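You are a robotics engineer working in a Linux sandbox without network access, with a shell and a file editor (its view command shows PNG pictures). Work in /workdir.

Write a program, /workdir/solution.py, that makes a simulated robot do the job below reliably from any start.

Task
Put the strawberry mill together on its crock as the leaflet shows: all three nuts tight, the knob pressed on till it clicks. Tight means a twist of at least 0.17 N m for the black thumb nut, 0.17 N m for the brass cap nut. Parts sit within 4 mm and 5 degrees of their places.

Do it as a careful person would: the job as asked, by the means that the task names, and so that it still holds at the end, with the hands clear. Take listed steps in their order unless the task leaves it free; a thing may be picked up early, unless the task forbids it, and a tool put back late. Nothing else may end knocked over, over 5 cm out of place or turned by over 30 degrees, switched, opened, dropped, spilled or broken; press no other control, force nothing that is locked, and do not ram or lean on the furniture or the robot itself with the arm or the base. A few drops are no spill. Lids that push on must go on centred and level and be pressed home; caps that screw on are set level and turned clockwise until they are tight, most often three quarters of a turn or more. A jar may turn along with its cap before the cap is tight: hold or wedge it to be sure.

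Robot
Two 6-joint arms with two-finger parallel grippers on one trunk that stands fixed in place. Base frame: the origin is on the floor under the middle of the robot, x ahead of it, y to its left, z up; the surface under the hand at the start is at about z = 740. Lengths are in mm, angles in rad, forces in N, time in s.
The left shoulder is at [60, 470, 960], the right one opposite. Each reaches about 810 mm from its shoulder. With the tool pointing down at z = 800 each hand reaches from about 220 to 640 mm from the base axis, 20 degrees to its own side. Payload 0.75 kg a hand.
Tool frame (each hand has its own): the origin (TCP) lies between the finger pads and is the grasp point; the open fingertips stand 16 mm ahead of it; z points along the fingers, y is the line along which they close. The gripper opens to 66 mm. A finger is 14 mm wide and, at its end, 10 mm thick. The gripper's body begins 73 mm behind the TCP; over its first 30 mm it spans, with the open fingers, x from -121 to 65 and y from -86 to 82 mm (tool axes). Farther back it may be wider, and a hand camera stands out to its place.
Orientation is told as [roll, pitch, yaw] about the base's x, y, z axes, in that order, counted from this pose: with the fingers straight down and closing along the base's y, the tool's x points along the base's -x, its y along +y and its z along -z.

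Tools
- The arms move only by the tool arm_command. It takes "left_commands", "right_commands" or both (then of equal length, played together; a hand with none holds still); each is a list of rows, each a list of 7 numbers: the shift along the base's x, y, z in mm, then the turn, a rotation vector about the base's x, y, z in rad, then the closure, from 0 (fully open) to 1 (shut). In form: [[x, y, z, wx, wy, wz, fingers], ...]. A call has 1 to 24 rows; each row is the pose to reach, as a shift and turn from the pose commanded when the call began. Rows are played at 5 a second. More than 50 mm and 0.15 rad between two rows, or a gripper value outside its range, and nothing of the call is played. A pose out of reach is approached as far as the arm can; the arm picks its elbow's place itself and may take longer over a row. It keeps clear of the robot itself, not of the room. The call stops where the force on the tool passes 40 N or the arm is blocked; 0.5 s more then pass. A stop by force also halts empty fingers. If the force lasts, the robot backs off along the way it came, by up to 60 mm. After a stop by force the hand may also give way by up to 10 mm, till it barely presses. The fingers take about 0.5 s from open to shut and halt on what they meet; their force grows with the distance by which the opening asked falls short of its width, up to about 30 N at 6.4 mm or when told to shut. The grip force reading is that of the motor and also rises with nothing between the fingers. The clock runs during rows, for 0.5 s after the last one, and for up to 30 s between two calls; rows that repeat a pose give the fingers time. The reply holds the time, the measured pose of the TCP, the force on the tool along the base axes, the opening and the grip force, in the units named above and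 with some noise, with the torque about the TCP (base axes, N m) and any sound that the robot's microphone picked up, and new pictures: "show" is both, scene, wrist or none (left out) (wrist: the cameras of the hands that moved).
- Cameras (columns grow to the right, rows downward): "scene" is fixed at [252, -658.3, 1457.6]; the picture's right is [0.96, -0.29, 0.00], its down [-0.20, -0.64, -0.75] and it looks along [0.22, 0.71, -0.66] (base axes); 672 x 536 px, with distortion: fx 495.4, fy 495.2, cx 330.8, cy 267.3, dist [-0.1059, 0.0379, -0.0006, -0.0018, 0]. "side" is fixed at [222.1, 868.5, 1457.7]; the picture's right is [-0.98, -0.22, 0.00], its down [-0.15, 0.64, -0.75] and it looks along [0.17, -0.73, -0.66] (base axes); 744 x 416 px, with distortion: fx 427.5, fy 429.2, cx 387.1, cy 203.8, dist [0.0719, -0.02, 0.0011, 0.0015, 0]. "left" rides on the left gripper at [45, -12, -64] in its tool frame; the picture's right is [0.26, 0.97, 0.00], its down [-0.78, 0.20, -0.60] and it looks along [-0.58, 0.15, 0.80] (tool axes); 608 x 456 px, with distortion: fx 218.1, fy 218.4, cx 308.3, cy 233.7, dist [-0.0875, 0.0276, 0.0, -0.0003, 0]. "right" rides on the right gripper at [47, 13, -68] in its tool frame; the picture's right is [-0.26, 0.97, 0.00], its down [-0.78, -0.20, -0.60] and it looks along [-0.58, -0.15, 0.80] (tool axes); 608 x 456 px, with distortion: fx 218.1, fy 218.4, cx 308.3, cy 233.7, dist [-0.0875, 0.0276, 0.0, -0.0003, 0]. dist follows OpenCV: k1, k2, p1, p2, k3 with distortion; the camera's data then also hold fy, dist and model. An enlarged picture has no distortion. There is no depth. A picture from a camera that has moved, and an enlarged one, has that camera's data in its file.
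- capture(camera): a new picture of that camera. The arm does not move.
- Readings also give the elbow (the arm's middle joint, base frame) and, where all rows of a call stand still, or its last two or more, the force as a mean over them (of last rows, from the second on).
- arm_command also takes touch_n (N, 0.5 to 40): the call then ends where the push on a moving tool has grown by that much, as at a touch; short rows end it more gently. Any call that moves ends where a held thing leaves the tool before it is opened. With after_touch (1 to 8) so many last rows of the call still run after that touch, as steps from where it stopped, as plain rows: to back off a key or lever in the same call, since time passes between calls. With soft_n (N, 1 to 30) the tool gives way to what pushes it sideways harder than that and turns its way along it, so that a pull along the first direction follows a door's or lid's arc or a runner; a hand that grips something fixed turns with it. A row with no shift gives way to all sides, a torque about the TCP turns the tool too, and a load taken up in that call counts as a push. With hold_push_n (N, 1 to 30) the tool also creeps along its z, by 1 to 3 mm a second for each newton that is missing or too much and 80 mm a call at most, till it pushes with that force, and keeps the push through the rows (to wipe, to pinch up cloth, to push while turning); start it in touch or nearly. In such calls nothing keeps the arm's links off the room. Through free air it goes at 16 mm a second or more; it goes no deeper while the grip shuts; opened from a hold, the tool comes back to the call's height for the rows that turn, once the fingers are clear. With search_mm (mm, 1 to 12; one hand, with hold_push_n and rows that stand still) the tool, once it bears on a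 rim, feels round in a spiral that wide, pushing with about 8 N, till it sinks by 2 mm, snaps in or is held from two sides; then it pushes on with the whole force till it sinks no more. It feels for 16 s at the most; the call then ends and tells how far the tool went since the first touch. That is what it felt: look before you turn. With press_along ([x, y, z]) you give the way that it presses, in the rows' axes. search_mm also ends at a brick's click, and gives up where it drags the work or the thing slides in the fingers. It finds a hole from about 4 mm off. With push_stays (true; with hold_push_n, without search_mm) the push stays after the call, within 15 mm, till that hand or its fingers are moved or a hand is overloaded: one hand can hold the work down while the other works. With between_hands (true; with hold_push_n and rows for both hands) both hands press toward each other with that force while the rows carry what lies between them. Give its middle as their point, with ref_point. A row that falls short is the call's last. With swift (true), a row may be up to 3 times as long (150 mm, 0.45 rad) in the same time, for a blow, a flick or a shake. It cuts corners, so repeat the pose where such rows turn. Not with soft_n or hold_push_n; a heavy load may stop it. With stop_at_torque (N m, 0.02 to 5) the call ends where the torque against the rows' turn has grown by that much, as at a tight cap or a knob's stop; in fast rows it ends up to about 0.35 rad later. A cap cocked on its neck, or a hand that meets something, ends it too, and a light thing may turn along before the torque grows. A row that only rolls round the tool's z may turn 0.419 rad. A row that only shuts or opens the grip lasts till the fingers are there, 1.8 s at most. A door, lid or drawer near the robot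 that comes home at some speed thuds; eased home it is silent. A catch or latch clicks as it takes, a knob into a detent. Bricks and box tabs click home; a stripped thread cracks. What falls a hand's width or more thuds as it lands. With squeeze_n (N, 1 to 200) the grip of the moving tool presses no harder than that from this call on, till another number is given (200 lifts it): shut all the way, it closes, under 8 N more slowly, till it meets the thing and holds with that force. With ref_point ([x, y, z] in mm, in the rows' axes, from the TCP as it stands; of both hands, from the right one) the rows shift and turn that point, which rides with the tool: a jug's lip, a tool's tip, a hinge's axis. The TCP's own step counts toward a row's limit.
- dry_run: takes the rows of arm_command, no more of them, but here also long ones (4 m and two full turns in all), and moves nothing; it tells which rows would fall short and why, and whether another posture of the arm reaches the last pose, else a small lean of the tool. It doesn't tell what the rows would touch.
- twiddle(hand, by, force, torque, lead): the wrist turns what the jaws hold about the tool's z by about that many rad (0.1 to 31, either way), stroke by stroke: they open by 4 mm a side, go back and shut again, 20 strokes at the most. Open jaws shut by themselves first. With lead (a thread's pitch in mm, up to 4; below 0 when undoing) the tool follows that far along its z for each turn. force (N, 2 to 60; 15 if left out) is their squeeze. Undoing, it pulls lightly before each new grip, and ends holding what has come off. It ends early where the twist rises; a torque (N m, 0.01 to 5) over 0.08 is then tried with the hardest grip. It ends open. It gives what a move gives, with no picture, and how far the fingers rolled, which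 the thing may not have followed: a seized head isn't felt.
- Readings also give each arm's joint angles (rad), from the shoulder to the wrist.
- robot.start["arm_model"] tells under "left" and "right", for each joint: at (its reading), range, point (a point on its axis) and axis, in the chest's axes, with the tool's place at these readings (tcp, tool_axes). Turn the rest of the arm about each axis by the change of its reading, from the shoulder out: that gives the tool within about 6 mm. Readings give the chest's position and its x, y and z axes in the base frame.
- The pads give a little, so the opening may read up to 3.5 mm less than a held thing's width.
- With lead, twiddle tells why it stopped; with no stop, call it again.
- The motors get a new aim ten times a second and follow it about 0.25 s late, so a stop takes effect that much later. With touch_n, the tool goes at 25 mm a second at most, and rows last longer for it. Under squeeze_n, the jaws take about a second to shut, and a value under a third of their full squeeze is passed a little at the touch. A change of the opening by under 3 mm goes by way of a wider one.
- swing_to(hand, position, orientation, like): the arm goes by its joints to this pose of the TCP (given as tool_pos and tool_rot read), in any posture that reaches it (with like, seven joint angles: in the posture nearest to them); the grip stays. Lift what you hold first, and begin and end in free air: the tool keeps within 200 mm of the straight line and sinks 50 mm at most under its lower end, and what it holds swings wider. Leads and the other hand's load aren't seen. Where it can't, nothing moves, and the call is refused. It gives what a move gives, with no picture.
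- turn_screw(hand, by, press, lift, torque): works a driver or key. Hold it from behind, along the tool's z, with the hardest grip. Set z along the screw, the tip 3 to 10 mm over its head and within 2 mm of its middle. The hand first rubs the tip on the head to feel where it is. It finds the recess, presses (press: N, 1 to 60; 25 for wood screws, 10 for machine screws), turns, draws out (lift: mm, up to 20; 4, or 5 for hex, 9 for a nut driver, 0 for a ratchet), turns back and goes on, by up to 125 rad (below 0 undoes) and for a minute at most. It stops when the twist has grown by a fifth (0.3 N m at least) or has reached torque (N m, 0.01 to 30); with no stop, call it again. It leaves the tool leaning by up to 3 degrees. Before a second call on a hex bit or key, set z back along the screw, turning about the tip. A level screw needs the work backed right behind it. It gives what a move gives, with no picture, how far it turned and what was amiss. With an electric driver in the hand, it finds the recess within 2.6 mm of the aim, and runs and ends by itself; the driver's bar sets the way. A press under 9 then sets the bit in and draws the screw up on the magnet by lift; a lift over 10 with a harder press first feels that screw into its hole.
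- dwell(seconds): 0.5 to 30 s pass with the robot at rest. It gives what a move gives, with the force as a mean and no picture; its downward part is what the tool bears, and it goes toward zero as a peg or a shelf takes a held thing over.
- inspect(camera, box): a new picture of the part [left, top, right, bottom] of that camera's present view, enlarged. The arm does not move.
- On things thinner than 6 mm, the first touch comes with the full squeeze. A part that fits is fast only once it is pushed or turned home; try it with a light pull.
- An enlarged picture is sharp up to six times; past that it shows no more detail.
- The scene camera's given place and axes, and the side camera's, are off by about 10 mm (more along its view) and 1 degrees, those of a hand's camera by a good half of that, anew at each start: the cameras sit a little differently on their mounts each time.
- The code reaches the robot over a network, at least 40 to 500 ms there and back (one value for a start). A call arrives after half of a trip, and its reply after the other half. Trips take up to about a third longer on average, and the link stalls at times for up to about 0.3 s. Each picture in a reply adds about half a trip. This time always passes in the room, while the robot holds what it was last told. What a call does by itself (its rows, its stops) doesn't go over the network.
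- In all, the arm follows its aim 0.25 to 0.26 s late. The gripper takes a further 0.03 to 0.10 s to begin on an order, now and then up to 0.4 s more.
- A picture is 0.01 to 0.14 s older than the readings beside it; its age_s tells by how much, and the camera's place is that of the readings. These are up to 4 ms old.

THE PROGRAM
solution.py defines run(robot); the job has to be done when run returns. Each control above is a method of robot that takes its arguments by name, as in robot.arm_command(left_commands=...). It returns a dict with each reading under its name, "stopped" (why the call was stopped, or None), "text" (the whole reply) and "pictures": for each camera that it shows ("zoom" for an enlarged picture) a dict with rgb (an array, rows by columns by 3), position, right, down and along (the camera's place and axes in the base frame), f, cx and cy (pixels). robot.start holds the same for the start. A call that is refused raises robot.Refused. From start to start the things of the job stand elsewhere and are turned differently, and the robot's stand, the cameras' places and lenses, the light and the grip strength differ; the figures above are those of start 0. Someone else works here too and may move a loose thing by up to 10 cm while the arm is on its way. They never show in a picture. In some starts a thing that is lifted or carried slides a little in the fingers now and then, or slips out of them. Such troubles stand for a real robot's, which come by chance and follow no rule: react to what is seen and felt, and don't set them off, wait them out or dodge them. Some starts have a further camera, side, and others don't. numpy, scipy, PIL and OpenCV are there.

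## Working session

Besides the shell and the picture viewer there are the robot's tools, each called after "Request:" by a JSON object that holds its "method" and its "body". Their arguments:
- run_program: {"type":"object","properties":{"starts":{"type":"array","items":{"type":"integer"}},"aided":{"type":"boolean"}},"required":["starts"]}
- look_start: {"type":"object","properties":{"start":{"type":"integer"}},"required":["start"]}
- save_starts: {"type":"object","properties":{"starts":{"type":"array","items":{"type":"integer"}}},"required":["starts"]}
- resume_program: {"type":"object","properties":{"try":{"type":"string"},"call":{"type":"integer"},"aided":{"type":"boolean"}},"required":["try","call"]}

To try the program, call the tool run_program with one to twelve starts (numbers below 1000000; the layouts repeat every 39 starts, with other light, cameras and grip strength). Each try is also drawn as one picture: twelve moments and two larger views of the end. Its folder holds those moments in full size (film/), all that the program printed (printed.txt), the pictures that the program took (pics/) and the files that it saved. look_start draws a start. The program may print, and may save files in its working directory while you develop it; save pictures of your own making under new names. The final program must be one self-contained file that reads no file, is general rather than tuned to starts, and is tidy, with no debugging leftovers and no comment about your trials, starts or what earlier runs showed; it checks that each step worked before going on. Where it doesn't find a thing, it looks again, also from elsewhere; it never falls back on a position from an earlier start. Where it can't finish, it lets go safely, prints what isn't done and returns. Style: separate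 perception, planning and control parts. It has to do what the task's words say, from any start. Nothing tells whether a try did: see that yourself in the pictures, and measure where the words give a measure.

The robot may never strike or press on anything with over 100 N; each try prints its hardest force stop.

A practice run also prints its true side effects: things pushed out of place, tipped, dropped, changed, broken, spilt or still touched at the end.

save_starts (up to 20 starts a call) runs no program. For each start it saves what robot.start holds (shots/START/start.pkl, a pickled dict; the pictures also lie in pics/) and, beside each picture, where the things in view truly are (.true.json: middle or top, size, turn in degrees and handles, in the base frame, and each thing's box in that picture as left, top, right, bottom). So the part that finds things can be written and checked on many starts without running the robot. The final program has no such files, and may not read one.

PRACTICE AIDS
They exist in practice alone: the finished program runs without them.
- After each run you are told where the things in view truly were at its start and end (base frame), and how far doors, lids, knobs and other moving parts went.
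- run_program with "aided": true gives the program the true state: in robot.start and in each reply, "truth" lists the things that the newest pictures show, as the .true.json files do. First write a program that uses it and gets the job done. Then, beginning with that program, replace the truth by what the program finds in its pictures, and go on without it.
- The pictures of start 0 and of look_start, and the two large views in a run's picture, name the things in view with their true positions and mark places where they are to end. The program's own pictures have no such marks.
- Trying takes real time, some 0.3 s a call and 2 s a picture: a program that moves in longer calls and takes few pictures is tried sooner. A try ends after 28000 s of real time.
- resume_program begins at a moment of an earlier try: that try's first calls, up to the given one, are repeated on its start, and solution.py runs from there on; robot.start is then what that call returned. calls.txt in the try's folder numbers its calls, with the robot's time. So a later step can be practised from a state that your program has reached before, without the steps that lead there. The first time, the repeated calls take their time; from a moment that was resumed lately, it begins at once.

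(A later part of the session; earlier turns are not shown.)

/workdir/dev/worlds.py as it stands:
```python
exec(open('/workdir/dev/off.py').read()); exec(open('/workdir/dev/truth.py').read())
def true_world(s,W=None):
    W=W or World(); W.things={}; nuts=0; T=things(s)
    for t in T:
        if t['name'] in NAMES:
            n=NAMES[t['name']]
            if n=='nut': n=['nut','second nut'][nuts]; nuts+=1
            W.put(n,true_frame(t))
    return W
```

```bash
cd /workdir; cat src/70_scout.py src/80_fitting.py
```

```text
# =============================================================================
# Finding things
# =============================================================================

# Where a hand stops to survey the table: reach from its shoulder, turn towards the middle and lean, in degrees.
SURVEYS = (((300, 0, -10), (530, 15, 0), (530, 42, 0), (400, 45, -10), (300, 22, -10)),
           ((260, -20, -20), (500, -8, 10), (570, 25, 20), (560, 52, 20), (430, 62, -5), (380, 30, -15)))
# The things that the arms are calibrated on: their heights, and views as distance, lean, sway and roll.
CROCK_VIEWS = ((150, 10, 0, 0), (110, 25, 0, 70))
TRAY_VIEWS = ((190, 0, 0, 0), (150, 30, 0, 0), (130, 15, 15, 80), (130, 15, -15, -80), (120, 15, 0, 150))
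LANDMARKS = dict(crock=(TABLE, CROCK_VIEWS), hopper=(TABLE + TRAY_FLOOR, TRAY_VIEWS), bar=(TABLE + 16, TRAY_VIEWS))


class Scout(Workshop):
    """Calibrates the arms and keeps the world's picture true."""

    def __init__(self, robot):
        super().__init__(robot)
        self.pictures = []      # the latest survey
        self.calibrated = False

    def survey(self, stations):
        self.pictures = []
        for arm in self.arms:
            self.park(self.other(arm))
            arm.set_gap(FULL_GAP)
            for reach, inward, lean in stations:
                way = -np.sign(arm.shoulder[1]) * inward * DEG
                station = pose((*(arm.shoulder + reach * heading(way))[:2], TABLE + 270), pointing(way, lean * DEG))
                if self.planner.route(arm, station):
                    self.travel(arm, station)
                    self.pictures.append(arm.photograph())

    def top_view(self, pictures):
        for picture in pictures:
            arm = self.arms[picture.side == 'right']
            picture.frame, picture.free = arm.calibration.tool(picture.joints) @ arm.calibration.mount, arm.clear_view
        return TopView(pictures)

    def usable(self, arm):
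        """The survey's pictures that suit an arm: till both are calibrated, only its own."""
        return [p for p in self.pictures if self.calibrated or p.side == arm.side]

    def map_fixtures(self, pictures):
        view = self.top_view(pictures)
        self.world.table = view.table()
        if self.calibrated or 'leaflet' not in self.world.things:
            self.world.put('leaflet', view.leaflet(self.world.others('leaflet')))
        for name, frame in view.trays().items() if self.calibrated else ():
            self.world.put(name, frame)

    def view_from(self, arm, point, distance, lean=0, sway=0, roll=0):
        """Move a hand to where its camera sees a point; False if it can't."""
        tool = self.planner.viewpoint(arm, point, distance, lean * DEG, sway * DEG, roll * DEG)
        if tool is None or self.planner.route(arm, tool) is None:
            return False
        self.travel(arm, tool)
        return True

    def examine(self, arm, name, place):
        """Look closely at a place for a part.  If it is there, note its pose and give the fit."""
        world, shape = self.world, SHAPES[name]
        names = [n for n in self.mill if n in world.things] if name == 'crock' else []
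        rest = dict(crock=0, bar=8, crank=6).get(name, 0)
        height = world.support(place) + rest if self.calibrated else LANDMARKS[name][0]
        guess = pose((*(place - shape.middle)[:2], height))
        if not self.view_from(arm, carry(guess, shape.middle), 170 if name in LANDMARKS else 130, 10 * (name == 'crock')):
            return None
        doubt = Doubt(20, 10, dict(crank=40, bar=8, hopper=8).get(name, 3) * DEG, np.pi)
        if name in LANDMARKS:
            doubt = Doubt(35, 10, doubt.tilt, np.pi) if self.calibrated else Doubt(50, 20, 7 * DEG, np.pi)
        bodies = [Body(shape, guess)]
        if len(names) > 1:
            move = guess @ inverse(world.frame('crock'))
            bodies = [world.things[n].moved(move) for n in names if n in ('hopper', 'bar')]
        fit = self.sight(arm, bodies, doubt, [] if names else self.in_view(arm))
        fit.frame = fit.move @ guess
        taken = [b for n, b in world.things.items() if n not in (name, *names) and n.split()[-1] in LOOKS]
        least = POOR_FIT if len(names) > 1 else GOOD_FIT - 0.08 * (name in LANDMARKS)
        if fit.score < least or any(norm(b.middle - carry(fit.frame, shape.middle)) < 18 for b in taken):
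            return None
        frame = levelled(name, fit.frame)
        if names:
            old = world.frame('crock')
            yaw = yaw_of(old) + wrap(yaw_of(frame) - yaw_of(old), np.pi)
            world.move(names, standing(*frame[:2, 3], TABLE, yaw) @ inverse(old))
        else:
            world.put(name, frame)
        return fit

    def searches(self, name, arm):
        """Sets of pictures to search for a part, each with the number of places worth a closer look."""
        near = self.missing.get(name)
        if near is None:
            yield self.usable(arm), 1 if self.calibrated else 3
            near = self.missing.get(name)
        if near is not None:
            arm, pictures = arm or self.planner.nearest(near), []
            arm.set_gap(FULL_GAP)
            for along in (-70, 50):
                point = np.array([*near[:2], TABLE + 60 * (name == 'crock')]) + along * heading(bearing(near - arm.shoulder))
                if self.view_from(arm, point, 220):
                    pictures.append(arm.photograph())
            yield pictures, 2
        for stations in SURVEYS[::-1]:
            self.survey(stations)
            yield self.usable(arm), 4

    def find(self, name, arm=None, rounds=4):
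        """Search for a part: on the map, round its last place, then in new surveys.  Give the fit, or None."""
        world = self.world
        skipped = self.mill if name == 'crock' else [name]
        if name != 'crock':
            world.things.pop(name, None)
        look, lift = ('hopper', 60) if name == 'crock' and len(self.mill) > 1 else (name, 0)
        for pictures, count in itertools.islice(self.searches(name, arm), rounds):
            known = [body for other, body in world.things.items() if other not in skipped and 'tray' not in other]
            for place in self.top_view(pictures).candidates(look, known, world.table, lift)[:count] if pictures else ():
                fit = self.examine(arm or self.planner.nearest(place), name, place)
                if fit:
                    self.missing.pop(name, None)
                    return fit
                self.missing.setdefault(name, place)
        return None

    def calibrate(self):
        """Learn the arms' errors from views of the crock and of the large part on each arm's tray."""
        sightings, labels = [], {}
        for arm, own in zip(self.arms, ('hopper', 'bar')):
            pictures = self.usable(arm)
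            arm.clear_view = cv2.dilate(finger_mask(pictures), np.ones((15, 15), np.uint8)) == 0
            if not find_mount(arm.calibration, pictures, arm.gap):
                print(f'The {arm.side} camera does not show its fingers clearly.')
            self.map_fixtures(pictures)
            for name in ('crock', own):
                height, views = LANDMARKS[name]
                for distance, lean, sway, roll in views:
                    roll *= np.sign(arm.shoulder[1]) if name == 'crock' else 1
                    fit = None
                    if name in labels:
                        if not self.view_from(arm, self.world.things[name].middle, distance, lean, sway, roll):
                            continue
                        known = sum(s.calibration is arm.calibration for s in sightings) > 3
                        doubt = Doubt(20, 10, 3 * DEG, 4 * DEG) if known else Doubt(45, 20, 7 * DEG, 9 * DEG)
                        fit = self.sight(arm, [self.world.things[name]], doubt)
                        fit.frame = fit.move @ self.world.frame(name)
                        if fit.score < GOOD_FIT - 0.1:
                            self.missing[name], fit = self.world.frame(name)[:3, 3], None
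                    if fit is None:
                        fit = self.find(name, arm)
                        if fit is None:
                            raise Setback(f'the {name} is not to be found')
                        if name not in labels or norm(fit.frame[:2, 3] - places[labels[name]][:2, 3]) > 50:
                            labels[name] = (name, len(sightings))
                    sightings.append(Sighting(arm.calibration, labels[name], height, fit.frame, fit))
                    places = adjust(sightings)
                    for seen, label in labels.items():
                        self.world.put(seen, places[label])
            self.park(arm)
        self.calibrated = True
        log('misfits', [round(s.misfit) for s in sightings], labels)  #dev

    def explore(self):
        """Calibrate the arms and find the fixtures and the parts, the plainest ones first."""
        if not self.calibrated:
            self.survey(SURVEYS[0])
            self.calibrate()
        self.map_fixtures(self.pictures)
        for name in ('sieve', 'paddle', 'knob', 'cap', 'nut', 'second nut', 'crank'):
            if name not in self.world.things:
                self.find(name, rounds=3)


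# =============================================================================
# Putting parts on the mill
# =============================================================================

class Seat:
    """Where a part belongs, and how it gets there."""

    def __init__(self, base, offset, turns, lean, rise, align, play, force, slack):
        self.base, self.offset = base, offset   # the part that it sits on, and its place on that part
        self.turns = turns                      # in how many turns it fits
        self.lean = lean                        # how far the hand that brings it may lean
        self.rise, self.align = rise, align     # the heights at which it arrives and at which it is lined up
        self.play = play                        # how far off it may be and still go in
        self.force, self.slack = force, slack   # the push that takes it home, and how high it may then stand


SEATS = {'hopper': Seat('crock', (0, 0, 60), 2, ANY_LEAN, 60, 10, 1.5, 3, 3.0),
         'sieve': Seat('hopper', (0, 0, 3), 24, 25 * DEG, 62, 8, 1.5, 3, 3.0),
         'paddle': Seat('sieve', (0, 0, 3), 24, 25 * DEG, 62, 21, 1.3, 3, 3.5),
         'bar': Seat('hopper', (0, 0, 48.6), 2, ANY_LEAN, 36, 25, 0.9, 8, 3.0),
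         'nut': Seat('hopper', (STUD_X, 0, 54.6), 24, 0, 45, 11, 1.0, 3, 6.0),
         'second nut': Seat('hopper', (-STUD_X, 0, 54.6), 24, 0, 45, 11, 1.0, 3, 6.0),
         'crank': Seat('paddle', (0, 0, 52), 6, ANY_LEAN, 28, 11, 0.6, 2, 3.0),
         'cap': Seat('paddle', (0, 0, 60), 24, 0, 42, 11, 1.0, 3, 6.0),
         'knob': Seat('crank', (CRANK_ARM, 0, 8), 24, 0, 62, 22, 1.0, 3, 14.0)}
SCREWS = ('nut', 'second nut', 'cap')
# Where to try in turn to get a part in, in units of its play; before some tries the hand looks anew.
PECKS = [size * heading(k * 144 * DEG + size) for k, size in enumerate([0] * 3 + [1] * 5 + [0] + [1.7] * 5)]
NEW_LOOKS = (0, 2, 8)
ROLL_LIMIT = 2.8
BINDING = 0.15          # the rise in torque at which a turn stops, in N m


class Fitter(Scout):
    """Fetches parts and sets them in their places."""

    def __init__(self, robot):
        super().__init__(robot)
        self.undone = list(SEATS)

    def seats(self, name):
        seat = SEATS[name]
        base = self.world.frame(seat.base)
        return [base @ standing(*seat.offset, 2 * np.pi * k / seat.turns) for k in range(seat.turns)]

    def seat_for(self, name, frame):
        """Of the part's seats, the one that is turned most like a pose."""
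        best = max(self.seats(name), key=lambda seat: seat[:3, 0] @ frame[:3, 0])
        return best @ standing(0, 0, 0, yaw_of(inverse(best) @ frame)) if SEATS[name].turns > 6 else best

    def arrange(self, clear_of=None):
        """Drag the crock to where an upright hand reaches all its threads, or else out of a part's way."""
        for _ in range(4):
            plan = self.planner.workplace(self.undone, self.mill, clear_of)
            if plan is None:
                return
            goal, in_the_way = plan
            way = np.linspace(self.world.frame('crock')[:3, 3], goal[:3, 3], 10)
            for name in in_the_way:
                transfer = self.planner.aside(name, self.planner.nearest(goal[:3, 3]), way)
                if transfer:
                    self.shift(transfer)
            hold = self.planner.drag(goal, self.mill)
            if hold is None:
                raise Setback('the crock cannot be taken by an ear')
            self.drag(hold)

    def free(self, name):
        """Drag the mill away from a part that it hems in, and move that part into the open."""
        before = self.world.frame('crock')[:3, 3]
        self.arrange(name)
        way = np.linspace(before, self.world.frame('crock')[:3, 3], 10)
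        transfer = self.planner.aside(name, self.planner.nearest(before), way)
        if transfer:
            self.shift(transfer)
        self.arrange()

    def fetch(self, name):
        """Bring a part over its seat; give the last transfer."""
        seat = SEATS[name]
        for _ in range(4):
            seats = self.seats(name)
            transfer = self.planner.next_leg(name, seats, seat.rise, seat.lean)
            if not transfer:
                self.free(name)
            elif any(transfer.goal is goal for goal in seats):
                log('fetch', name, transfer.arm.side, transfer.cost, transfer.grasp.lean / DEG, transfer.pick.opening, transfer.place.opening)  #dev
                self.pick(transfer)
                self.travel(transfer.arm, shifted(transfer.goal, seat.rise * UP) @ inverse(transfer.arm.grip))
                return transfer
            else:
                self.shift(transfer)
        raise Setback(f'no hand can bring the {name} to the mill')

    def sight_point(self, arm, body, point, doubt, blockers):
        """Where a point of a body truly is, from two pictures taken with the hand rolled round."""
        information, push = np.diag(np.array([8, 8, 1.5]) ** -2.0), np.zeros(3)
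        for roll in (-0.3, ROLL_LIMIT):
            arm.roll_to(roll)
            fit = self.sight(arm, [body], doubt, [Body(SHAPES[arm.held], arm.load), *blockers])
            if fit.score > 0.35:
                found = carry(fit.move, point)
                ray = unit(found - fit.picture.eye)
                across = (np.eye(3) - np.outer(ray, ray)) / 0.25 ** 2
                information, push = information + across, push + across @ (found - point)
        if not push.any():
            raise Setback(f'the place for the {arm.held} is not to be seen')
        log('sighted', np.linalg.solve(information, push))  #dev
        return point + np.linalg.solve(information, push)

    def look_at_paddle(self, arm, yaw_doubt=4 * DEG):
        """See how the paddle is turned, and where its shaft stands as seen from here."""
        doubt = Doubt(4, 0.8, 0.4 * DEG, yaw_doubt)
        fit = self.sight(arm, [self.world.things['paddle']], doubt, self.in_view(arm, 'paddle'))
        if fit.score > POOR_FIT:
            self.world.move(['paddle'], fit.move)

    def centre_paddle(self, *along):
        """Forget where the paddle was seen from nearby: the bar holds it in the middle of the hopper."""
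        middle = carry(self.world.frame('hopper'), np.add(SEATS['sieve'].offset, SEATS['paddle'].offset))
        self.world.move(['paddle', *along], pose(middle - self.world.frame('paddle')[:3, 3]))

    def find_flats(self):
        """See how the paddle's hexagon is turned before the crank comes to hide it."""
        shaft = carry(self.world.frame('paddle'), SEATS['crank'].offset)
        arm = self.planner.nearest(shaft)
        arm.set_gap(FULL_GAP)
        if self.view_from(arm, shaft, 85, 5):
            self.look_at_mill(arm, Doubt(10, 5, 1 * DEG, 3 * DEG))
            self.centre_paddle()
            self.look_at_paddle(arm, np.pi)
            log('flats', yaw_of(self.world.frame('paddle')) / DEG, truths(['paddle']))  #dev

    def line_up_on_pin(self, arm, name, goal):
        """Hold a nut or the knob just over its pin; give the seat under the pin as it is seen."""
        things = self.world.things
        if name == 'knob':
            tip = carry(goal, (0, 0, 18))
            seen = self.sight_point(arm, things['crank'], tip, Doubt(5, 2, 1 * DEG, 6 * DEG), [things['cap']])
        else:
            peg = Body(SHAPES['thread' if name == 'cap' else 'stud'], goal)
            tip, seen = peg.middle, self.sight_point(arm, peg, peg.middle, Doubt(5, 1), [])
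        goal = standing(*(goal[:3, 3] + seen - tip), yaw_of(arm.load))
        self.check_grip(arm, SLIGHT_SLIDE)
        self.hover(arm, goal, SEATS[name].align + 1, 1)
        self.check_grip(arm, SLIGHT_SLIDE)
        if name in SCREWS and (norm(arm.grip[:2, 3]) > 2.5 or norm(arm.grip[:2, 2]) > 4.5 * DEG):
            raise Setback(f'the {name} sits askew in the fingers')
        return goal

    def line_up(self, arm, name):
        """Hold a part just over its seat; give the seat."""
        seat = SEATS[name]
        self.check_grip(arm, SLIDE)
        self.look_at_mill(arm, Doubt(10, 5, 1 * DEG, 3 * DEG))
        goal = self.seat_for(name, arm.load)
        self.hover(arm, goal, seat.rise, 2)
        if name in UPRIGHT:
            return self.line_up_on_pin(arm, name, goal)
        if name == 'crank':
            self.centre_paddle()
            self.look_at_paddle(arm)
        self.hover(arm, self.seat_for(name, arm.load), seat.align + (8 if name == 'crank' else 4), 1)
        self.check_grip(arm, SLIGHT_SLIDE)
        if name == 'crank':
            self.look_at_paddle(arm)
        else:
            self.glance_at_mill(arm)
        return self.seat_for(name, arm.load)

    def catches(self, arm, goal, height):
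        """Give a nut its first turn; True if it has taken the thread.  If not, the turn is undone."""
        start = arm.roll
        arm.roll_to(-ROLL_LIMIT, stop_at_torque=BINDING)
        now = self.height(arm, goal)
        log('first turn', height, now, err(arm, goal))  #dev
        if height - now > 0.6 or 1 < now < SEATS[arm.held].slack:
            return True
        arm.ease()
        arm.roll_to(start + 0.1)
        return False

    def insert(self, arm, name):
        """Get the held part into its place; give the seat."""
        seat, goal, height = SEATS[name], None, None
        for count, peck in enumerate(PECKS[::2] if name in SCREWS else PECKS):
            if count in NEW_LOOKS or name in SCREWS:
                if count:
                    arm.glide(shifted(arm.tool, (seat.rise - self.height(arm, goal)) * UP), step=12)
                goal, height = self.line_up(arm, name), seat.align
            aim = shifted(goal, seat.play * peck)
            self.hover(arm, aim, height, 0.5 if seat.play > 1 else 0.3)
            height = self.lower(arm, aim, seat.force, 4.0)
            log('lowered', name, height)  #dev
            if self.catches(arm, goal, height) if name in SCREWS else height < seat.slack:
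                return goal
            arm.ease()
            if height > seat.align + 12:
                break
            height += 3.5
        raise Setback(f'the {name} does not go in')

    def put_on(self, name):
        """Fetch a part and set it in its place; give the arm.  The fingers stay shut on a nut or the knob."""
        if name == 'crank':
            self.find_flats()
        transfer = self.fetch(name)
        arm = transfer.arm
        goal = self.insert(arm, name)
        if name in UPRIGHT:
            self.world.put(name, arm.load)
            arm.held = None
        else:
            if name in ('sieve', 'paddle'):
                # They have more play than the bar's holes allow for, so they are let go in the very middle.
                arm.ease()
                self.hover(arm, goal, self.height(arm, goal) + 2.2, 0.3)
            self.release(arm, transfer.place.opening, self.seats(name)[0] if name == 'hopper' else goal)
            if name == 'crank':
                self.centre_paddle(name)
            self.check_seated(arm, name)
        self.mill.append(name)
        return arm

    def offset_on_mill(self, arm, name):
        """Where a part is seen from here, in the frame of its seat; None if it is not seen."""
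        world, base = self.world, 'hopper' if 'hopper' in self.mill else 'crock'
        blockers = self.in_view(arm, base) + [world.things[name]]
        around = self.sight(arm, [world.things[base]], Doubt(8, 5, 1 * DEG, 5 * DEG), blockers)
        if around.score > POOR_FIT:
            world.move(self.mill + [name], around.move)
        goal = world.frame(name)
        if name == 'sieve':
            pin = Body(SHAPES['sieve pin'], goal @ pose((0, 0, 3)))
            fit = self.sight(arm, [pin], Doubt(5, 0.5), self.in_view(arm))
            fit.move = pose(carry(fit.move, pin.middle) - pin.middle)
        else:
            doubt = Doubt(6, 6, 5 * DEG, (30 if name in ('paddle', 'crank') else 4) * DEG)
            fit = self.sight(arm, [world.things[name]], doubt, self.in_view(arm), around.picture)
        off = inverse(goal) @ fit.move @ goal
        log('seated', name, around.score, fit.score, off[:3, 3], tilt_of(off) / DEG, yaw_of(off) / DEG, truths([name]))  #dev
        return off if fit.score > POOR_FIT else None

    def check_seated(self, arm, name):
        """Look whether a part sits as it should on the mill.  The crank hangs a little till its cap is on."""
        world, off = self.world, None
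        if name in ('hopper', 'bar', 'crank'):
            arm.set_gap(FULL_GAP)
        for distance, lean, roll in ((95, 5, 0), (110, 10, 70)):
            self.view_from(arm, carry(world.frame('crock'), (0, 0, 110)), distance, lean, roll=roll)
            off = self.offset_on_mill(arm, name)
            if (off is not None and norm(off[:2, 3]) < 3.8 and abs(off[2, 3]) < 4.5
                    and tilt_of(off) < (11 if name == 'crank' else 4) * DEG):
                shift = off[:2, 3] * (name in ('hopper', 'sieve'))
                world.put(name, world.frame(name) @ standing(*shift, 0, yaw_of(off) * (name != 'bar')))
                return
        if off is None:
            self.lose(name)
        world.put(name, world.frame(name) @ off)
        raise Setback(f'the {name} does not sit right')

    def find_on_mill(self, name):
        """Look for a part that was lost over its seat.  A nut or the knob that is on its pin joins the mill."""
        world, seat = self.world, self.seats(name)[0]
        arm = self.planner.nearest(seat[:3, 3])
        world.things.pop(name, None)
        arm.set_gap(FULL_GAP)
        if not self.view_from(arm, seat[:3, 3], 130, 5):
            return False
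        self.look_at_mill(arm, Doubt(10, 5, 1 * DEG, 3 * DEG))
        guess = self.seats(name)[0] @ pose((0, 0, 6))
        fit = self.sight(arm, [Body(SHAPES[name], guess)], Doubt(15, 10, 12 * DEG, np.pi), self.in_view(arm))
        if fit.score < GOOD_FIT:
            return False
        world.put(name, levelled(name, fit.move @ guess))
        off = (inverse(guess) @ world.frame(name))[:3, 3]
        if name in UPRIGHT and norm(off[:2]) < 3.5 and off[2] < SEATS[name].slack - 3:
            self.mill.append(name)
        del self.missing[name]
        return True
```

```bash
cd /workdir; cat src/85_fastening.py src/90_job.py; cat dev/harness.py dev/main.py; cat dev/lg.sh
```

```text
# =============================================================================
# Making parts fast
# =============================================================================

TIGHT = 0.26            # the twist that is aimed at, in N m
LEAST_TWIST = 0.19      # what will do where the fingers slip before that
NUT_OPENING = 39.0
NUT_WIDTH = 17.0        # the least opening that the fingers read on a nut or the knob


class Fastener(Fitter):
    """Screws the nuts down and presses the knob on."""

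    def over(self, arm, name, height):
        """The upright tool pose with the fingertips this high over a part's foot."""
        upright = turn_between(arm.tool[:3, 2], -UP) @ arm.tool[:3, :3]
        return pose(self.world.frame(name)[:3, 3] + (height + TIP) * UP, upright)

    def above_seat(self, name):
        return self.world.frame(name)[2, 3] - self.seats(name)[0][2, 3]

    def reach_for(self, name):
        """Bring an open hand over a nut or the knob that is already on its pin; give the arm."""
        place = self.world.frame(name)[:3, 3]
        arm = self.planner.nearest(place)
        self.park(self.other(arm))
        arm.set_gap(NUT_OPENING)
        self.travel(arm, pose(place + 75 * UP, pointing(bearing(place - arm.shoulder), 0)))
        self.look_at_mill(arm, Doubt(14, 5, 1 * DEG, 6 * DEG))
        arm.settle(self.over(arm, name, 20 + 16 * (name == 'knob')), within=1.5, height=2)
        return arm

    def take(self, arm, name, roll):
        """Roll the open hand to an angle and shut it on a nut or the knob that is on its pin."""
        arm.roll_to(roll, **FAST)
        for doubt in (Doubt(6, 3, 1 * DEG), Doubt(18, 6, 1 * DEG)):
            fit = self.sight(arm, [self.world.things[name]], doubt)
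            if fit.score > GOOD_FIT - 0.1:
                break
        else:
            self.mill.remove(name)
            self.lose(name)
        self.world.put(name, levelled(name, fit.move @ self.world.frame(name)))
        log('nut at', (self.world.frame(name)[:3, 3] - self.seats(name)[0][:3, 3]).round(1), [t[1:] for t in truths([name.split()[-1]]) if t[4][1] > 800])  #dev
        arm.settle(self.over(arm, name, 12 if name == 'knob' else 6), within=1, height=1.5)
        arm.set_gap(0)
        if arm.gap < NUT_WIDTH:
            raise Setback(f'the fingers missed the {name}')
        arm.follow([arm.joints], force=-3 * UP, free=False, step=8)

    def let_go(self, arm, name):
        arm.ease()
        arm.set_gap(NUT_OPENING)
        arm.glide(self.over(arm, name, 8))

    def wring(self, arm, end):
        """Turn a nut that binds on by small steps, up to a roll angle; True if the twist shows it to be tight."""
        twists = []
        while arm.roll > end and (len(twists) < 3 or twists[-1] > 0.1):
            arm.roll_by(-0.03)
            twists.append(arm.twist)
            log('nudge', arm.roll, arm.twist, arm.reading('ft_torque')[2])  #dev
            if len(twists) > 1 and min(twists[-2:]) > TIGHT:
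                return True
            if len(twists) == 10:
                return np.median(twists[-6:]) > LEAST_TWIST
        return False

    def stroke(self, arm, end, pace):
        """Turn a nut clockwise, as far as a roll angle; True if it got tight.

        Slow strokes go in short legs, so that a tight nut cannot take the crock far round with it.
        """
        legs = 1 if pace is FAST else int((arm.roll - end) / 0.6) + 1
        for aim in np.linspace(arm.roll, end, legs + 1)[1:]:
            ran_free = arm.roll_to(aim, stop_at_torque=BINDING, **pace)
            log('stroke', pace is FAST, ran_free, arm.roll, arm.twist, arm.reading('ft_torque')[2])  #dev
            if arm.gap < NUT_WIDTH:
                break
            if (not ran_free or arm.twist > BINDING) and self.wring(arm, end - 0.15):
                return True
        return False

    def screw_down(self, arm, name, low=-ROLL_LIMIT, high=ROLL_LIMIT):
        """Turn a nut stroke by stroke till it is tight.  The hand starts and ends open round it."""
        for _ in range(int(70 / (high - low))):
            self.take(arm, name, high)
            tight = self.stroke(arm, low, FAST if name != 'cap' and self.above_seat(name) > 2.8 else SLOW)
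            self.let_go(arm, name)
            if tight and self.above_seat(name) > 4:
                raise Setback(f'the {name} binds high on its thread')
            if tight:
                return
        raise Setback(f'the {name} does not get tight')

    def look_at_crank(self, arm):
        """See which way the crank points; give how far it has turned since it was last seen."""
        world = self.world
        shaft = world.frame('cap')[:3, 3]
        crank = Body(SHAPES['crank'], standing(*shaft[:2], self.seats('crank')[0][2, 3], yaw_of(world.frame('crank'))))
        for roll in (ROLL_LIMIT, 0.5, -1.8):
            arm.roll_to(roll, **FAST)
            fit = self.sight(arm, [crank], Doubt(3, 2, 3 * DEG, np.pi, crank.frame[:3, 3]), [world.things['cap']])
            if fit.score > POOR_FIT:
                turned = wrap(yaw_of(fit.move @ crank.frame) - yaw_of(world.frame('crank')))
                for name in ('paddle', 'crank'):
                    world.put(name, world.frame(name) @ standing(0, 0, 0, turned))
                log('crank', fit.score, yaw_of(world.frame('crank')) / DEG, truths(['crank', 'cap']))  #dev
                return turned
        raise Setback('the crank is not to be seen')

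    def point_crank(self, arm, yaw, follows):
        """Turn the cap clockwise till the crank, which goes along once the cap is down, points a certain way."""
        for _ in range(16):
            follows = abs(self.look_at_crank(arm)) > 25 * DEG or follows
            need = (yaw_of(self.world.frame('crank')) - yaw) % (2 * np.pi)
            if follows and abs(wrap(need)) < 7 * DEG:
                return
            self.take(arm, 'cap', ROLL_LIMIT)
            end = max(arm.roll - need, -ROLL_LIMIT) if follows else -ROLL_LIMIT
            arm.roll_to(end, stop_at_torque=BINDING, **FAST if not follows and self.above_seat('cap') > 2 else {})
            self.let_go(arm, 'cap')
        raise Setback('the crank does not turn along with its cap')

    def hold_crank(self, arm):
        """Take the crank's end from the side."""
        crank, other = self.world.things['crank'], self.other(arm)
        joints = arm.calibration.joints_for(shifted(crank.frame @ CRANK_HOLD.tool @ pose((0, 0, -100)), 40 * UP))
        if joints is None:
            raise Setback('the other hand cannot reach the crank')
        arm.set_gap(50)
        arm.swing(arm.joints * (1, 1, 1, 0, 0, 1) - (0, 0, 0, 0, 0.4, 0))
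        arm.follow([joints])
        for back, up, doubt in ((60, 22, Doubt(16, 10, 3 * DEG, 6 * DEG)), (25, 6, Doubt(5, 3, 1 * DEG, 3 * DEG))):
            arm.settle(shifted(crank.frame @ CRANK_HOLD.tool @ pose((0, 0, -back)), up * UP), within=2, height=2)
            fit = self.sight(arm, [crank], doubt, self.in_view(arm, 'crank') + fingers_at(other.tool, other.gap))
            if fit.score > POOR_FIT:
                crank = crank.moved(fit.move)
        arm.settle(crank.frame @ CRANK_HOLD.tool, within=2, height=1.5)
        arm.set_gap(0)
        log('holding', arm.gap)  #dev
        if abs(arm.gap - CRANK_HOLD.width) > 4:
            raise Setback('the other hand missed the crank')

    def tighten_cap(self, arm):
        """Screw the cap down while the other hand holds the crank; then turn the crank over the bar."""
        holder = self.other(arm)
        yaw = self.planner.crank_turn(holder, self.world.frame('crank'))
        self.point_crank(arm, yaw, False)
        facing = wrap(arm.roll + yaw - bearing(arm.tool[:3, 0]))
        middle = np.clip(facing, -ROLL_LIMIT, ROLL_LIMIT)
        arm.roll_to(middle, **FAST)
        self.hold_crank(holder)
        self.screw_down(arm, 'cap', max(facing - 1.75, -ROLL_LIMIT), min(facing + 1.75, ROLL_LIMIT))
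        arm.roll_to(middle, **FAST)
        self.withdraw(holder)
        bar = self.world.frame('bar')
        self.point_crank(arm, yaw_of(bar) + np.pi * (bar[:3, 0] @ (arm.shoulder - bar[:3, 3]) < 0), True)

    def press_knob(self, arm):
        """Push the knob, which is in the fingers, down its pin till it clicks."""
        over_pin = arm.tool
        for force in (6, 10, 14, 18, 22, 26, 30):
            if self.link.clicked:
                break
            arm.glide(pose((*over_pin[:2, 3], arm.tool[2, 3]), over_pin[:3, :3]), force=-force * UP, free=False, step=8)
            log('push', force, arm.tool[2, 3] - over_pin[2, 3], arm.reading('contact_force').round(), truths(['knob', 'crank']))  #dev
        self.world.move(['knob'], pose(arm.tool[:3, 3] - over_pin[:3, 3]))
        if not self.link.clicked:
            raise Setback('the knob did not click')

    def fasten(self, arm, name):
        """Make a nut or the knob fast.  The hand is over it or, just after putting it on, shut on it."""
        if name == 'knob':
            if arm.closure < 1:
                self.take(arm, name, arm.roll)
            self.press_knob(arm)
        else:
            if arm.closure == 1:
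                self.let_go(arm, name)
            if name == 'cap':
                self.tighten_cap(arm)
            else:
                self.screw_down(arm, name)
        self.withdraw(arm)
        if name != 'knob' and self.view_from(arm, self.world.things['bar'].middle, 130, 5):
            self.look_at_mill(arm, Doubt(14, 5, 1 * DEG, 8 * DEG))


# =============================================================================
# The job
# =============================================================================

MOST_SETBACKS = 7       # for one step


class Assembly(Fastener):
    """The leaflet's steps in their order, and what to do when one goes wrong."""

    def __init__(self, robot):
        super().__init__(robot)
        self.explored = False

    def find_lost(self, name):
        """Search for all that is missing; the crock and the part for this step must turn up."""
        if 'crock' in self.missing and not self.find('crock'):
            raise Setback('the crock is not to be found')
        if name in self.missing and norm((self.missing[name] - self.seats(name)[0][:3, 3])[:2]) < 50:
            self.find_on_mill(name)
        for other in [lost for lost in self.missing if lost != name]:
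            self.find(other, rounds=1)
        if (name in self.missing or name not in self.world.things) and not self.find(name):
            raise Setback(f'the {name} is not to be found')

    def step(self, name):
        self.find_lost(name)
        if name in self.mill:
            arm = self.reach_for(name)
        else:
            crock = self.world.frame('crock')
            if name == 'hopper' or self.planner.awkwardness(crock[:2, 3], yaw_of(crock), [name]) > 3.5:
                self.arrange()
            self.link.clicked = False
            arm = self.put_on(name)
        if name in UPRIGHT:
            self.fasten(arm, name)
        self.undone.remove(name)
        snapshot(self, name[:3])  #dev

    def make_safe(self):
        """Leave both hands empty and clear of the work."""
        for arm in sorted(self.arms, key=lambda arm: arm.joints[4] < 0):
            if arm.held == 'knob' and self.link.clicked:
                self.world.put('knob', arm.load)
                self.mill.append('knob')
                arm.held = None
            if arm.held:
                self.put_away(arm)
            if not arm.held:
                self.withdraw(arm)

    def build(self):
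        setbacks, troubled = collections.Counter(), False
        while self.undone and setbacks[self.undone[0]] < MOST_SETBACKS:
            name = self.undone[0]
            try:
                if troubled:
                    self.make_safe()
                if not self.explored:
                    self.explore()
                    self.explored = True
                    snapshot(self, 'map')  #dev
                self.step(name)
                troubled = False
            except Exception as setback:
                print(f'A setback on the way to the {name}: {setback}.')
                log('SETBACK', name, setback, '' if isinstance(setback, Setback) else traceback.format_exc())  #dev
                self.planner.shunned += [self.latest] if self.latest else []
                self.latest = None
                setbacks[name] += 1
                troubled = True

    def stand_down(self):
        """Take the hands out of the way, and tell what is not done."""
        if self.undone:
            print(f'The mill is not finished. Not in place or not fast: {", ".join(self.undone)}.')
                self.make_safe()
        for arm in self.arms:
            with contextlib.suppress(Setback):
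                self.park(arm)


def run(robot):
    job = Assembly(robot)
    job.build()
    job.stand_down()


import pickle, traceback, os, sys, time
np.set_printoptions(linewidth=200,suppress=True,precision=2)
NAMES={'stoneware crock':'crock','mill hopper':'hopper','sieve disc':'sieve','mill paddle':'paddle','red bridge bar':'bar','mill crank':'crank','black thumb nut':'nut','brass cap nut':'cap','red crank knob':'knob','yellow hopper tray':'left tray','yellow crank tray':'right tray','mill leaflet':'leaflet'}
SIX=np.array([1,1,1,57.3,57.3,57.3])
def true_frame(t):
    F=standing(t['centre'][0],t['centre'][1],t['foot_top_z'][0],t['yaw']*DEG)
    if 'tray' in t['name']: return F@standing(0,0,0,np.pi/2)
    if 'leaflet' in t['name']: return F@standing(0,0,0,np.pi/2)@pose([-96,0,0])
    return F@pose([-26.7,0,0]) if t['name']=='mill crank' else F
LOG=open('log.txt','w')
def log(*a): print(f'[{REC.count()}]',*[(round(x,2) if isinstance(x,float) else x) for x in a],file=LOG,flush=True)
class Recorder:
    def __init__(s,robot,offset=0):
        s._r=robot; s.start=robot.start; s.Refused=robot.Refused; s.log=[('start',{},s._strip(robot.start))]; s.offset=offset; s.truth=robot.start.get('truth',[])
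    def count(s): return s.offset+len(s.log)-1
    def _strip(s,r):
        r=dict(r); r['pictures']={k:{a:b for a,b in p.items() if a!='rgb'} for k,p in r.get('pictures',{}).items()}
        return r
    def __getattr__(s,name):
        def f(**k):
            r=getattr(s._r,name)(**k); s.log.append((name,k,s._strip(r)))
            if r.get('truth'): s.truth=r['truth']
            if r.get('stopped'): log('STOPPED',name,r['stopped'])
            for l in r['text'].split('\n'):
                if 'sound' in l or 'heard' in l or 'click' in l or 'thud' in l: log('SOUND',l)
            return r
        return f
    def save(s): pickle.dump(s.log,open('rec.pkl','wb'))
def overlay(pic,bodies=(),blockers=(),text=''):
    im=(255*(pic.rgb[:,:,::-1]/255.)**0.75).astype(np.uint8)
    if len(bodies):
        P=visible_edges(pic,bodies,blockers,300)[:,:3]
        for u,v in np.round(pic.project(P)).astype(int): im[min(v,im.shape[0]-1),max(u-1,0):u+1]=(0,255,0)
    cv2.putText(im,text,(3,14),0,.5,(0,0,0),3); cv2.putText(im,text,(3,14),0,.5,(255,255,255),1)
    return im
def shape_name(shape):
    return next((n for n,s in SHAPES.items() if s is shape),None) or ('finger',next(k for k,s in FINGERS.items() if s is shape))
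_locate=locate
def locate(picture,bodies,blockers,doubt,**k):
    t=time.process_time(); fit=_locate(picture,bodies,blockers,doubt); names='+'.join(shape_name(b.shape) for b in bodies)
    d=difference(np.eye(4),fit.move,bodies[0].middle)*SIX
    log('locate',names,fit.score,fit.count,d.round(1),time.process_time()-t)
    tag=f'fit{REC.count():04d}_{names}'
    while os.path.exists(tag+'.jpg'): tag+='_'
    cv2.imwrite(tag+'.jpg',overlay(picture,[b.moved(fit.move) for b in bodies],blockers,f'{REC.count()} {names} {fit.score:.2f} {fit.count}'),[1,92])
    pickle.dump(dict(pic={k:v for k,v in vars(picture).items() if k not in('_tones','rgb')},png=cv2.imencode('.png',picture.rgb)[1].tobytes(),bodies=[(shape_name(b.shape),b.frame) for b in bodies],blockers=[(shape_name(b.shape),b.frame) for b in blockers],doubt=vars(doubt),move=fit.move,score=fit.score),open(tag+'.pkl','wb'))
    return fit
def snapshot(job,tag):
    if tag=='map': log('world',{n:b.frame[:3,3].round().tolist() for n,b in job.world.things.items()})
    plain=lambda o,skip:{k:v for k,v in vars(o).items() if k not in skip}
    pickle.dump(dict(call=REC.count(),start=FIRST,readings={k:v for k,v in job.link.readings.items() if k!='pictures'},
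        job=plain(job,('link','arms','world','planner','pictures','latest')),
        world=plain(job.world,('things',)),things={n:b.frame for n,b in job.world.things.items()},
        arms=[(plain(a,('link','chain','calibration','lens','friction')),plain(a.calibration,('chain',))) for a in job.arms],friction=[vars(a.friction) for a in job.arms]),open(f'ck_{tag}.pkl','wb'))
    log('checkpoint',tag,'t',job.link.readings.get('time'),'cpu',round(time.process_time()),'MB',__import__('resource').getrusage(0).ru_maxrss//1024,time.strftime('%H:%M'))
def resumed(robot): return len(robot.start.get('pictures',()))<3
def begin(robot,cls,resume=None):
    global REC,FIRST
    if resume is None and resumed(robot):
        import glob
        found=[]
        for f in sorted(glob.glob('/workdir/runs/*/ck_*.pkl'))[::-1]:
            if f.split('/')[3]<'032': break
            r=pickle.load(open(f,'rb'))['readings']
            found.append((round(sum(norm(np.subtract(r[k],robot.start[k])) for k in('left_tool_pos','right_tool_pos','left_finger_gap','right_finger_gap')),0),-os.path.getmtime(f),f))
        d,_,f=min(found); resume=f.split('/')[3],f.split('ck_')[1][:-4]; print('resumed',resume,d)
    if resume is None:
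        REC=Recorder(robot); FIRST={k:v for k,v in robot.start.items() if k!='pictures'}; FIRST['pictures']={k:{**p,'rgb':np.zeros_like(p['rgb'][:,:,:1])} for k,p in robot.start['pictures'].items() if k in('left','right')}
        return cls(REC)
    ck=pickle.load(open(f'/workdir/runs/{resume[0]}/ck_{resume[1]}.pkl','rb')); FIRST=ck['start']
    REC=Recorder(robot,ck['call']); now=robot.start; REC.start=FIRST; job=cls(REC)
    job.link.readings.update(ck['readings']); job.link.readings.update(now)
    vars(job).update(ck['job']); vars(job.world).update(ck['world'])
    for n,F in ck['things'].items(): job.world.put(n,F)
    for a,(d,c) in zip(job.arms,ck['arms']): vars(a).update(d); vars(a.calibration).update(c); a.take_readings()
    for a,f in zip(job.arms,ck.get('friction',())): vars(a.friction).update(f)
    return job
def truths(name=None):
    return [(NAMES[t['name']],t['centre'],t.get('yaw'),t.get('tilt'),t.get('foot_top_z')) for t in REC.truth if t['name'] in NAMES and (name is None or NAMES[t['name']] in name)]
def side_shot(camera='scene',point=None,half=60):
    """a zoomed picture from a fixed camera, for the developer's eyes"""
    d=json.load(open(f'/workdir/start0/pics/000_{camera}.json')); d['rgb']=np.zeros((9,9,3)); px=Picture(d).project(np.array(point,float))
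    r=REC.inspect(camera=camera,box=[int(px[0]-half),int(px[1]-half*.75),int(px[0]+half),int(px[1]+half*.75)])
    cv2.imwrite(f'fit{REC.count():04d}_{camera}.jpg',overlay(Picture(r['pictures']['zoom']),text=str(REC.count())))
def err(A,seat):
    F=A.tool@A.grip; return (difference(seat,F,seat[:3,3])*SIX).round(1)
MOVES=open('moves.txt','w'); _follow=Arm.follow
def follow(self,waypoints,**k):
    q=self.joints; l=self.friction.lead.copy(); r=_follow(self,waypoints,**k); f=lambda v:' '.join(f'{x*1000:6.1f}' for x in v)
    print(REC.count(),self.side[0],'F' if k.get('free',True) else 'c',len(waypoints),'want',f(waypoints[-1]-q),'| miss',f(self.joints-waypoints[-1]),'| lead',f(self.friction.lead),'| band',f(self.friction.band),file=MOVES,flush=True); return r
Arm.follow=follow
import json
def run(robot):
    try: main(robot)
    except Exception: print(REC.count(),traceback.format_exc().strip().split('\n')[-1][:200]); log(traceback.format_exc())
    finally: REC.save()
def main(robot):
    job=begin(robot,Assembly)
    job.build(); job.stand_down()
    print('undone',job.undone,job.link.readings['time'])
lg () { awk -v a=$2 -v b=$3 '{n=substr($1,2)+0} /^\[/ && n>=a && n<=b' runs/$1/log.txt | grep -v pickle | cut -c1-${4:-130}; }
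ev () { grep -E "^\[.*(shift|fetch|SETBACK|STOPPED|SOUND|workplace)" runs/$1/log.txt | grep -v pickle | cut -c1-${2:-120}; }
```

```bash
cd /workdir; ls dev; cat dev/build.sh; cat dev/p2.py; cat dev/off.py; grep -h "checkpoint\|world" runs/041_start24/log.txt | cut -c1-600; cat /tmp/ed1.py; nproc
```

```text
b1.py
b2.py
b3.py
b4.py
b5.py
b6.py
build.sh
c1.py
c2.py
cal.pkl
cal0.pkl
cal10.pkl
d0.py
d1.py
d2.py
d3.py
d4.py
e1.py
e10.py
e11.py
e12.py
e13.py
e14.py
e15.py
e16.py
e2.py
e3.py
e4.py
e5.py
e6.py
e7.py
e8.py
e9.py
f1.py
f2.py
f3.py
f4.py
f5.py
f6.py
fr1.py
fr2.py
fr3.py
fr4.py
fr5.py
fr6.py
fr7.py
fr8.py
g1.py
g2.py
g3.py
g4.py
geo.py
h1.py
harness.py
help.py
hop.pkl
k1.py
k2.py
l2.py
l3.py
lay.py
lg.sh
lib.py
m.py
main.py
mont.py
mv.py
off.py
ortho.py
p1.py
p2.py
picks.py
plan.py
q.py
q2.py
q3.py
r1.py
rec.py
s1.py
s2.py
showlog.py
t1.py
t2.py
t3.py
t4.py
tr2.py
trays.py
truth.py
tw1.py
tw2.py
v.sh
worlds.py
x1.py
x2.py
x3_full.py
x4.py
x5.py
xlib.py
#!/bin/bash
# build.sh [dev driver ...]: without drivers, the final program (lines marked #dev are left out)
cd /workdir
if [ $# = 0 ]; then cat src/*.py | grep -v '#dev$' > solution.py; else cat src/*.py "$@" > solution.py; fi
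python -m py_compile solution.py && wc -l solution.py
exec(open('/workdir/dev/worlds.py').read())
job=offline('039_start4','hop'); W=job.world; PL=job.planner
for A in job.arms: A.calibration.errors[:]=0
def log(*a): pass
ORDER=list(SEATS); OUT=[]
def at(A,tool): A.joints=A.calibration.joints_for(tool)
def rest(A):
    o=0.1*np.sign(A.shoulder[1]); at(A,pose(A.shoulder + 260 * heading(o) + 50 * UP, pointing(o, 0.1)))
def pick(T):
    A=T.arm; rest(A); job.link.readings[A.side+'_finger_gap']=T.pick.opening
    OUT.append(f'{T.name[:3]}:{A.side[0]}{T.grasp.lean/DEG:.0f}/{T.cost:.1f}'+'!in'*(PL.route(A,T.pick.above) is None))
    W.things.pop(T.name); at(A,shifted(T.pick.tool,25*UP)); A.held=T.name; A.grip=inverse(T.grasp.tool); job.link.readings[A.side+'_finger_gap']=T.grasp.width
def travel(A,goal):
    if PL.route(A,goal) is None: OUT.append('!out')
def shift(T): pick(T); travel(T.arm,shifted(T.goal,25*UP)@T.grasp.tool); T.arm.held=None; W.put(T.name,T.goal)
def drag(T): W.move(job.mill,T.goal@inverse(W.frame('crock'))); OUT.append(f'->{T.goal[:2,3].round().astype(int).tolist()}{yaw_of(T.goal)/DEG:.0f}')
job.pick,job.travel,job.shift,job.drag=pick,travel,shift,drag
def layout(s,meddle=None):
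    true_world(s,W); t=time.process_time(); job.mill=['crock']; job.undone=list(ORDER); OUT.clear()
    if 'right tray' not in W.things: return
    x=W.frame('right tray')[0,3]; fx=250 if x<470 else 300 if x<520 else 335 if x<570 else 400
    W.table=np.array([[-1,0,fx],[0,-1,W.frame('right tray')[1,3]-200],[0,1,-800.],[1,0,-1000]])
    for n in ORDER:
        C=W.frame('crock'); OUT.append('|')
        try:
            if n not in W.things: raise Setback('unseen')
            if n=='hopper' or PL.awkwardness(C[:2,3],yaw_of(C),[n])>3.5: job.arrange()
            if meddle: meddle(n)
            T=job.fetch(n); T.arm.held=None; W.put(n,job.seats(n)[0] if n=='hopper' else T.goal)
        except Setback as e: OUT.append(f'!!{n} {e}'); W.put(n,job.seats(n)[0])
        job.mill.append(n); job.undone.remove(n)
        if n=='cap':
            A=PL.nearest(W.frame('cap')[:3,3]); bar=W.frame('bar'); y=yaw_of(bar)+np.pi*(bar[:3,0]@(A.shoulder-bar[:3,3])<0); W.put('crank',standing(*W.frame('crank')[:3,3],y))
    print(s,*OUT,'t%.0f'%(time.process_time()-t),flush=True)
rng=np.random.default_rng(int(os.environ.get('SEED',0)))
def beside_mill(n):
    if n in ('second nut','crank','knob','paddle'):
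        for _ in range(200):
            p=W.frame('crock')[:3,3]+rng.uniform(85,140)*heading(rng.uniform(-1.6,1.6)); F=standing(*p[:2],W.support(p),rng.uniform(0,6.3))
            if W.clearance(placed(shifted(F,6*UP),part_cloud(n)),[n])>5.5: W.put(n,F); return
for s in sys.argv[1:]: layout(int(s.rstrip('m')),beside_mill if 'm' in s else None)
# offline: load a checkpoint without a robot
import os,glob; os.makedirs('/tmp/off',exist_ok=True); os.chdir('/tmp/off')
exec(open('/workdir/dev/lib.py').read()); exec(open('/workdir/dev/harness.py').read())
def offline(run,tag,cls=None):
    run=os.path.basename(glob.glob(f'/workdir/runs/{run}*')[0])
    class R: start={}; Refused=RuntimeError
    return begin(R,cls or Assembly,(run,tag))
[75] world {'leaflet': [750.0, -100.0, 740.0], 'crock': [485.0, 33.0, 740.0], 'hopper': [627.0, 346.0, 744.0], 'bar': [558.0, -308.0, 756.0], 'left tray': [563.0, 295.0, 740.0], 'right tray': [558.0, -358.0, 740.0], 'sieve': [469.0, 333.0, 745.0], 'paddle': [492.0, 223.0, 743.0], 'knob': [480.0, -143.0, 740.0], 'cap': [404.0, -160.0, 740.0], 'nut': [589.0, -207.0, 741.0], 'second nut': [612.0, -516.0, 742.0], 'crank': [629.0, -88.0, 740.0]}
[75] checkpoint map t 173.9 cpu 42 MB 271 20:18
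[199] checkpoint hop t 324.4 cpu 51 MB 271 20:20
[261] checkpoint sie t 409.3 cpu 59 MB 271 20:22
[324] checkpoint pad t 492.5 cpu 67 MB 271 20:23
[369] checkpoint bar t 543.7 cpu 70 MB 271 20:24
[513] checkpoint nut t 833.3 cpu 74 MB 271 20:31
[644] checkpoint sec t 1089.5 cpu 78 MB 271 20:37
[728] checkpoint cra t 1184.8 cpu 87 MB 271 20:39
[920] checkpoint cap t 1538.4 cpu 100 MB 271 20:49
[956] checkpoint kno t 1582.9 cpu 103 MB 271 20:49
import re
def sub(f,a,b,n=1):
    p='/workdir/'+f; s=open(p).read()
    assert s.count(a)>=1, (f,a)
    assert n!=1 or s.count(a)==1, (f,a,s.count(a))
    open(p,'w').write(s.replace(a,b))
2
```

```bash
cd /workdir; cat src/30_kinematics.py | sed -n 1,125p
```

```text
# =============================================================================
# The arms' kinematics, and their calibration from pictures
# =============================================================================

WRIST_TO_TCP = 200.0
ARM_STRETCH = 596.0     # the most that is asked between shoulder and wrist
JOINT_MARGIN = np.array([0.1, 0.02, 0.1, 0.1, 0.1, 0.1])


class Chain:
    """An arm's six joints, as the robot describes them."""

    def __init__(self, model, chest):
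        self.used = [i for i, axis in enumerate(model['axis']) if norm(axis) > 0.5]
        self.axes = unit(np.array(model['axis'])[self.used]) @ chest[:3, :3].T
        self.points = carry(chest, np.array(model['point'])[self.used])
        self.rest = np.array(model['at'])[self.used]
        self.limits = np.array(model['range'])[self.used]
        self.tool = chest @ pose(model['tcp'], Rotation.from_matrix(np.transpose(model['tool_axes'])).as_matrix())
        self.shoulder = self.points[1]
        self.roll_sign = -np.sign(self.axes[5] @ self.tool[:3, 2])

    def forward(self, joints):
        """The tool's pose, and each joint's axis and a point on it."""
        rotation, shift, axes, points = np.eye(3), np.zeros(3), [], []
        for axis, point, angle in zip(self.axes, self.points, joints - self.rest):
            axes.append(rotation @ axis)
            points.append(rotation @ point + shift)
            rotation = rotation @ turn(axis * angle)
            shift = points[-1] - rotation @ point
        return pose(shift, rotation) @ self.tool, np.array(axes), np.array(points)

    def jacobian(self, joints, centre):
        _, axes, points = self.forward(joints)
        return np.c_[np.cross(axes, centre - points), axes].T

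    def solve(self, goal, joints):
        """The joint angles near the given ones that put the tool at goal, or None."""
        for _ in range(30):
            tool, axes, points = self.forward(joints)
            error = difference(tool, goal, tool[:3, 3])
            if norm(error * (1, 1, 1, 200, 200, 200)) < 0.01:
                return joints
            step = np.linalg.lstsq(np.c_[np.cross(axes, tool[:3, 3] - points), axes].T, error, rcond=1e-7)[0]
            joints = joints + step * min(1.0, 0.4 / np.abs(step).max())
        return None

    def posture(self, goal):
        """Joint angles for a tool pose with the elbow up, or None.

        The wrist is bent down, or up where the tool is nearly level.
        """
        wrist = goal[:3, 3] - WRIST_TO_TCP * goal[:3, 2] - self.shoulder
        if norm(wrist) > ARM_STRETCH or norm(wrist[:2]) < 120:
            return None
        way = 1 if goal[2, 2] < -0.35 else -1
        bend = 2 * np.arccos(norm(wrist) / 606)
        rise = np.arcsin(wrist[2] / norm(wrist))
        joints = np.array([bearing(wrist) * self.axes[0, 2], 1.375 - rise - bend / 2, 0.196 + bend, 0, way, 0])
        tool, axes, _ = self.forward(joints)
        forearm = axes[3] * np.sign(axes[3] @ wrist)
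        joints[4] = way * np.arccos(np.clip(forearm @ goal[:3, 2], -1, 1))
        joints[3] = turn_of(turn_between(axes[4], way * np.cross(forearm, goal[:3, 2]))) @ axes[3]
        tool, axes, _ = self.forward(joints)
        joints[5] = turn_of(goal @ inverse(tool)) @ axes[5]
        joints = self.solve(goal, joints)
        if joints is None or way * joints[4] < 0.15 or abs(joints[3]) > 2.0:
            return None
        return joints if np.all(np.abs(joints - self.limits.mean(1)) < np.ptp(self.limits, axis=1) / 2 - JOINT_MARGIN) else None


class Calibration:
    """Where an arm's tool and camera truly are when its motors report a pose.

    The errors are: offset and sag of each joint, the camera's place on its
    mount (shift and turn, in the tool's axes) and the shift of the arm's foot.
    """
    OFFSET, SAG, MOUNT, FOOT = slice(0, 6), slice(6, 12), slice(12, 18), slice(18, 21)
    SPREAD = np.r_[np.array([1, 1, 1, 3, 3, 3, 0.01, 0.5, 0.5, 2, 2, 0.01]) * DEG,
                   12, 12, 12, [0.5 * DEG] * 3, 4, 4, 4]

    def __init__(self, chain):
        self.chain = chain
        self.errors = np.zeros(len(self.SPREAD))
        self.expected, self.firmness = self.errors.copy(), np.diag(self.SPREAD ** -2)
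        self.told_mounts = []

    def note_mount(self, read_tool, told_camera):
        self.told_mounts.append(inverse(read_tool) @ told_camera)
        mounts = np.array(self.told_mounts)
        self.told_mount = pose(mounts[:, :3, 3].mean(0), Rotation.from_matrix(mounts[:, :3, :3]).mean().as_matrix())

    @property
    def mount(self):
        """The camera's pose in the tool's frame."""
        return move_about(self.told_mount[:3, 3], self.errors[self.MOUNT]) @ self.told_mount

    def loads(self, joints):
        """How hard the hand's weight bears on each joint, about 1 at the most."""
        tool, axes, points = self.chain.forward(joints)
        return np.sum(np.cross(tool[:3, 3] - 120 * tool[:3, 2] - points, -UP) * axes, 1) / (500, 500, 300, 200, 200, 200)

    def bend(self, joints):
        return self.errors[self.OFFSET] + self.errors[self.SAG] * self.loads(joints)

    def tool(self, joints):
        return shifted(self.chain.forward(joints + self.bend(joints))[0], self.errors[self.FOOT])

    def joints_for(self, tool, near=None):
        """The joint readings at which the tool truly has this pose, or None."""
        goal = shifted(tool, -self.errors[self.FOOT])
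        joints = self.chain.posture(goal) if near is None else self.chain.solve(goal, near)
        return None if joints is None else joints - self.bend(joints)

    def sensitivity(self, joints, centre):
        """How a thing seen at centre seems to move with each of the errors."""
        tool = self.tool(joints)
        axes, eye = tool[:3, :3], carry(tool, self.mount[:3, 3])
        jacobian = self.chain.jacobian(joints + self.bend(joints), centre - self.errors[self.FOOT])
        return np.hstack([jacobian, jacobian * self.loads(joints), np.vstack([axes, 0 * axes]),
                          np.vstack([-skew(centre - eye) @ axes, axes]), np.eye(6, 3)])
```

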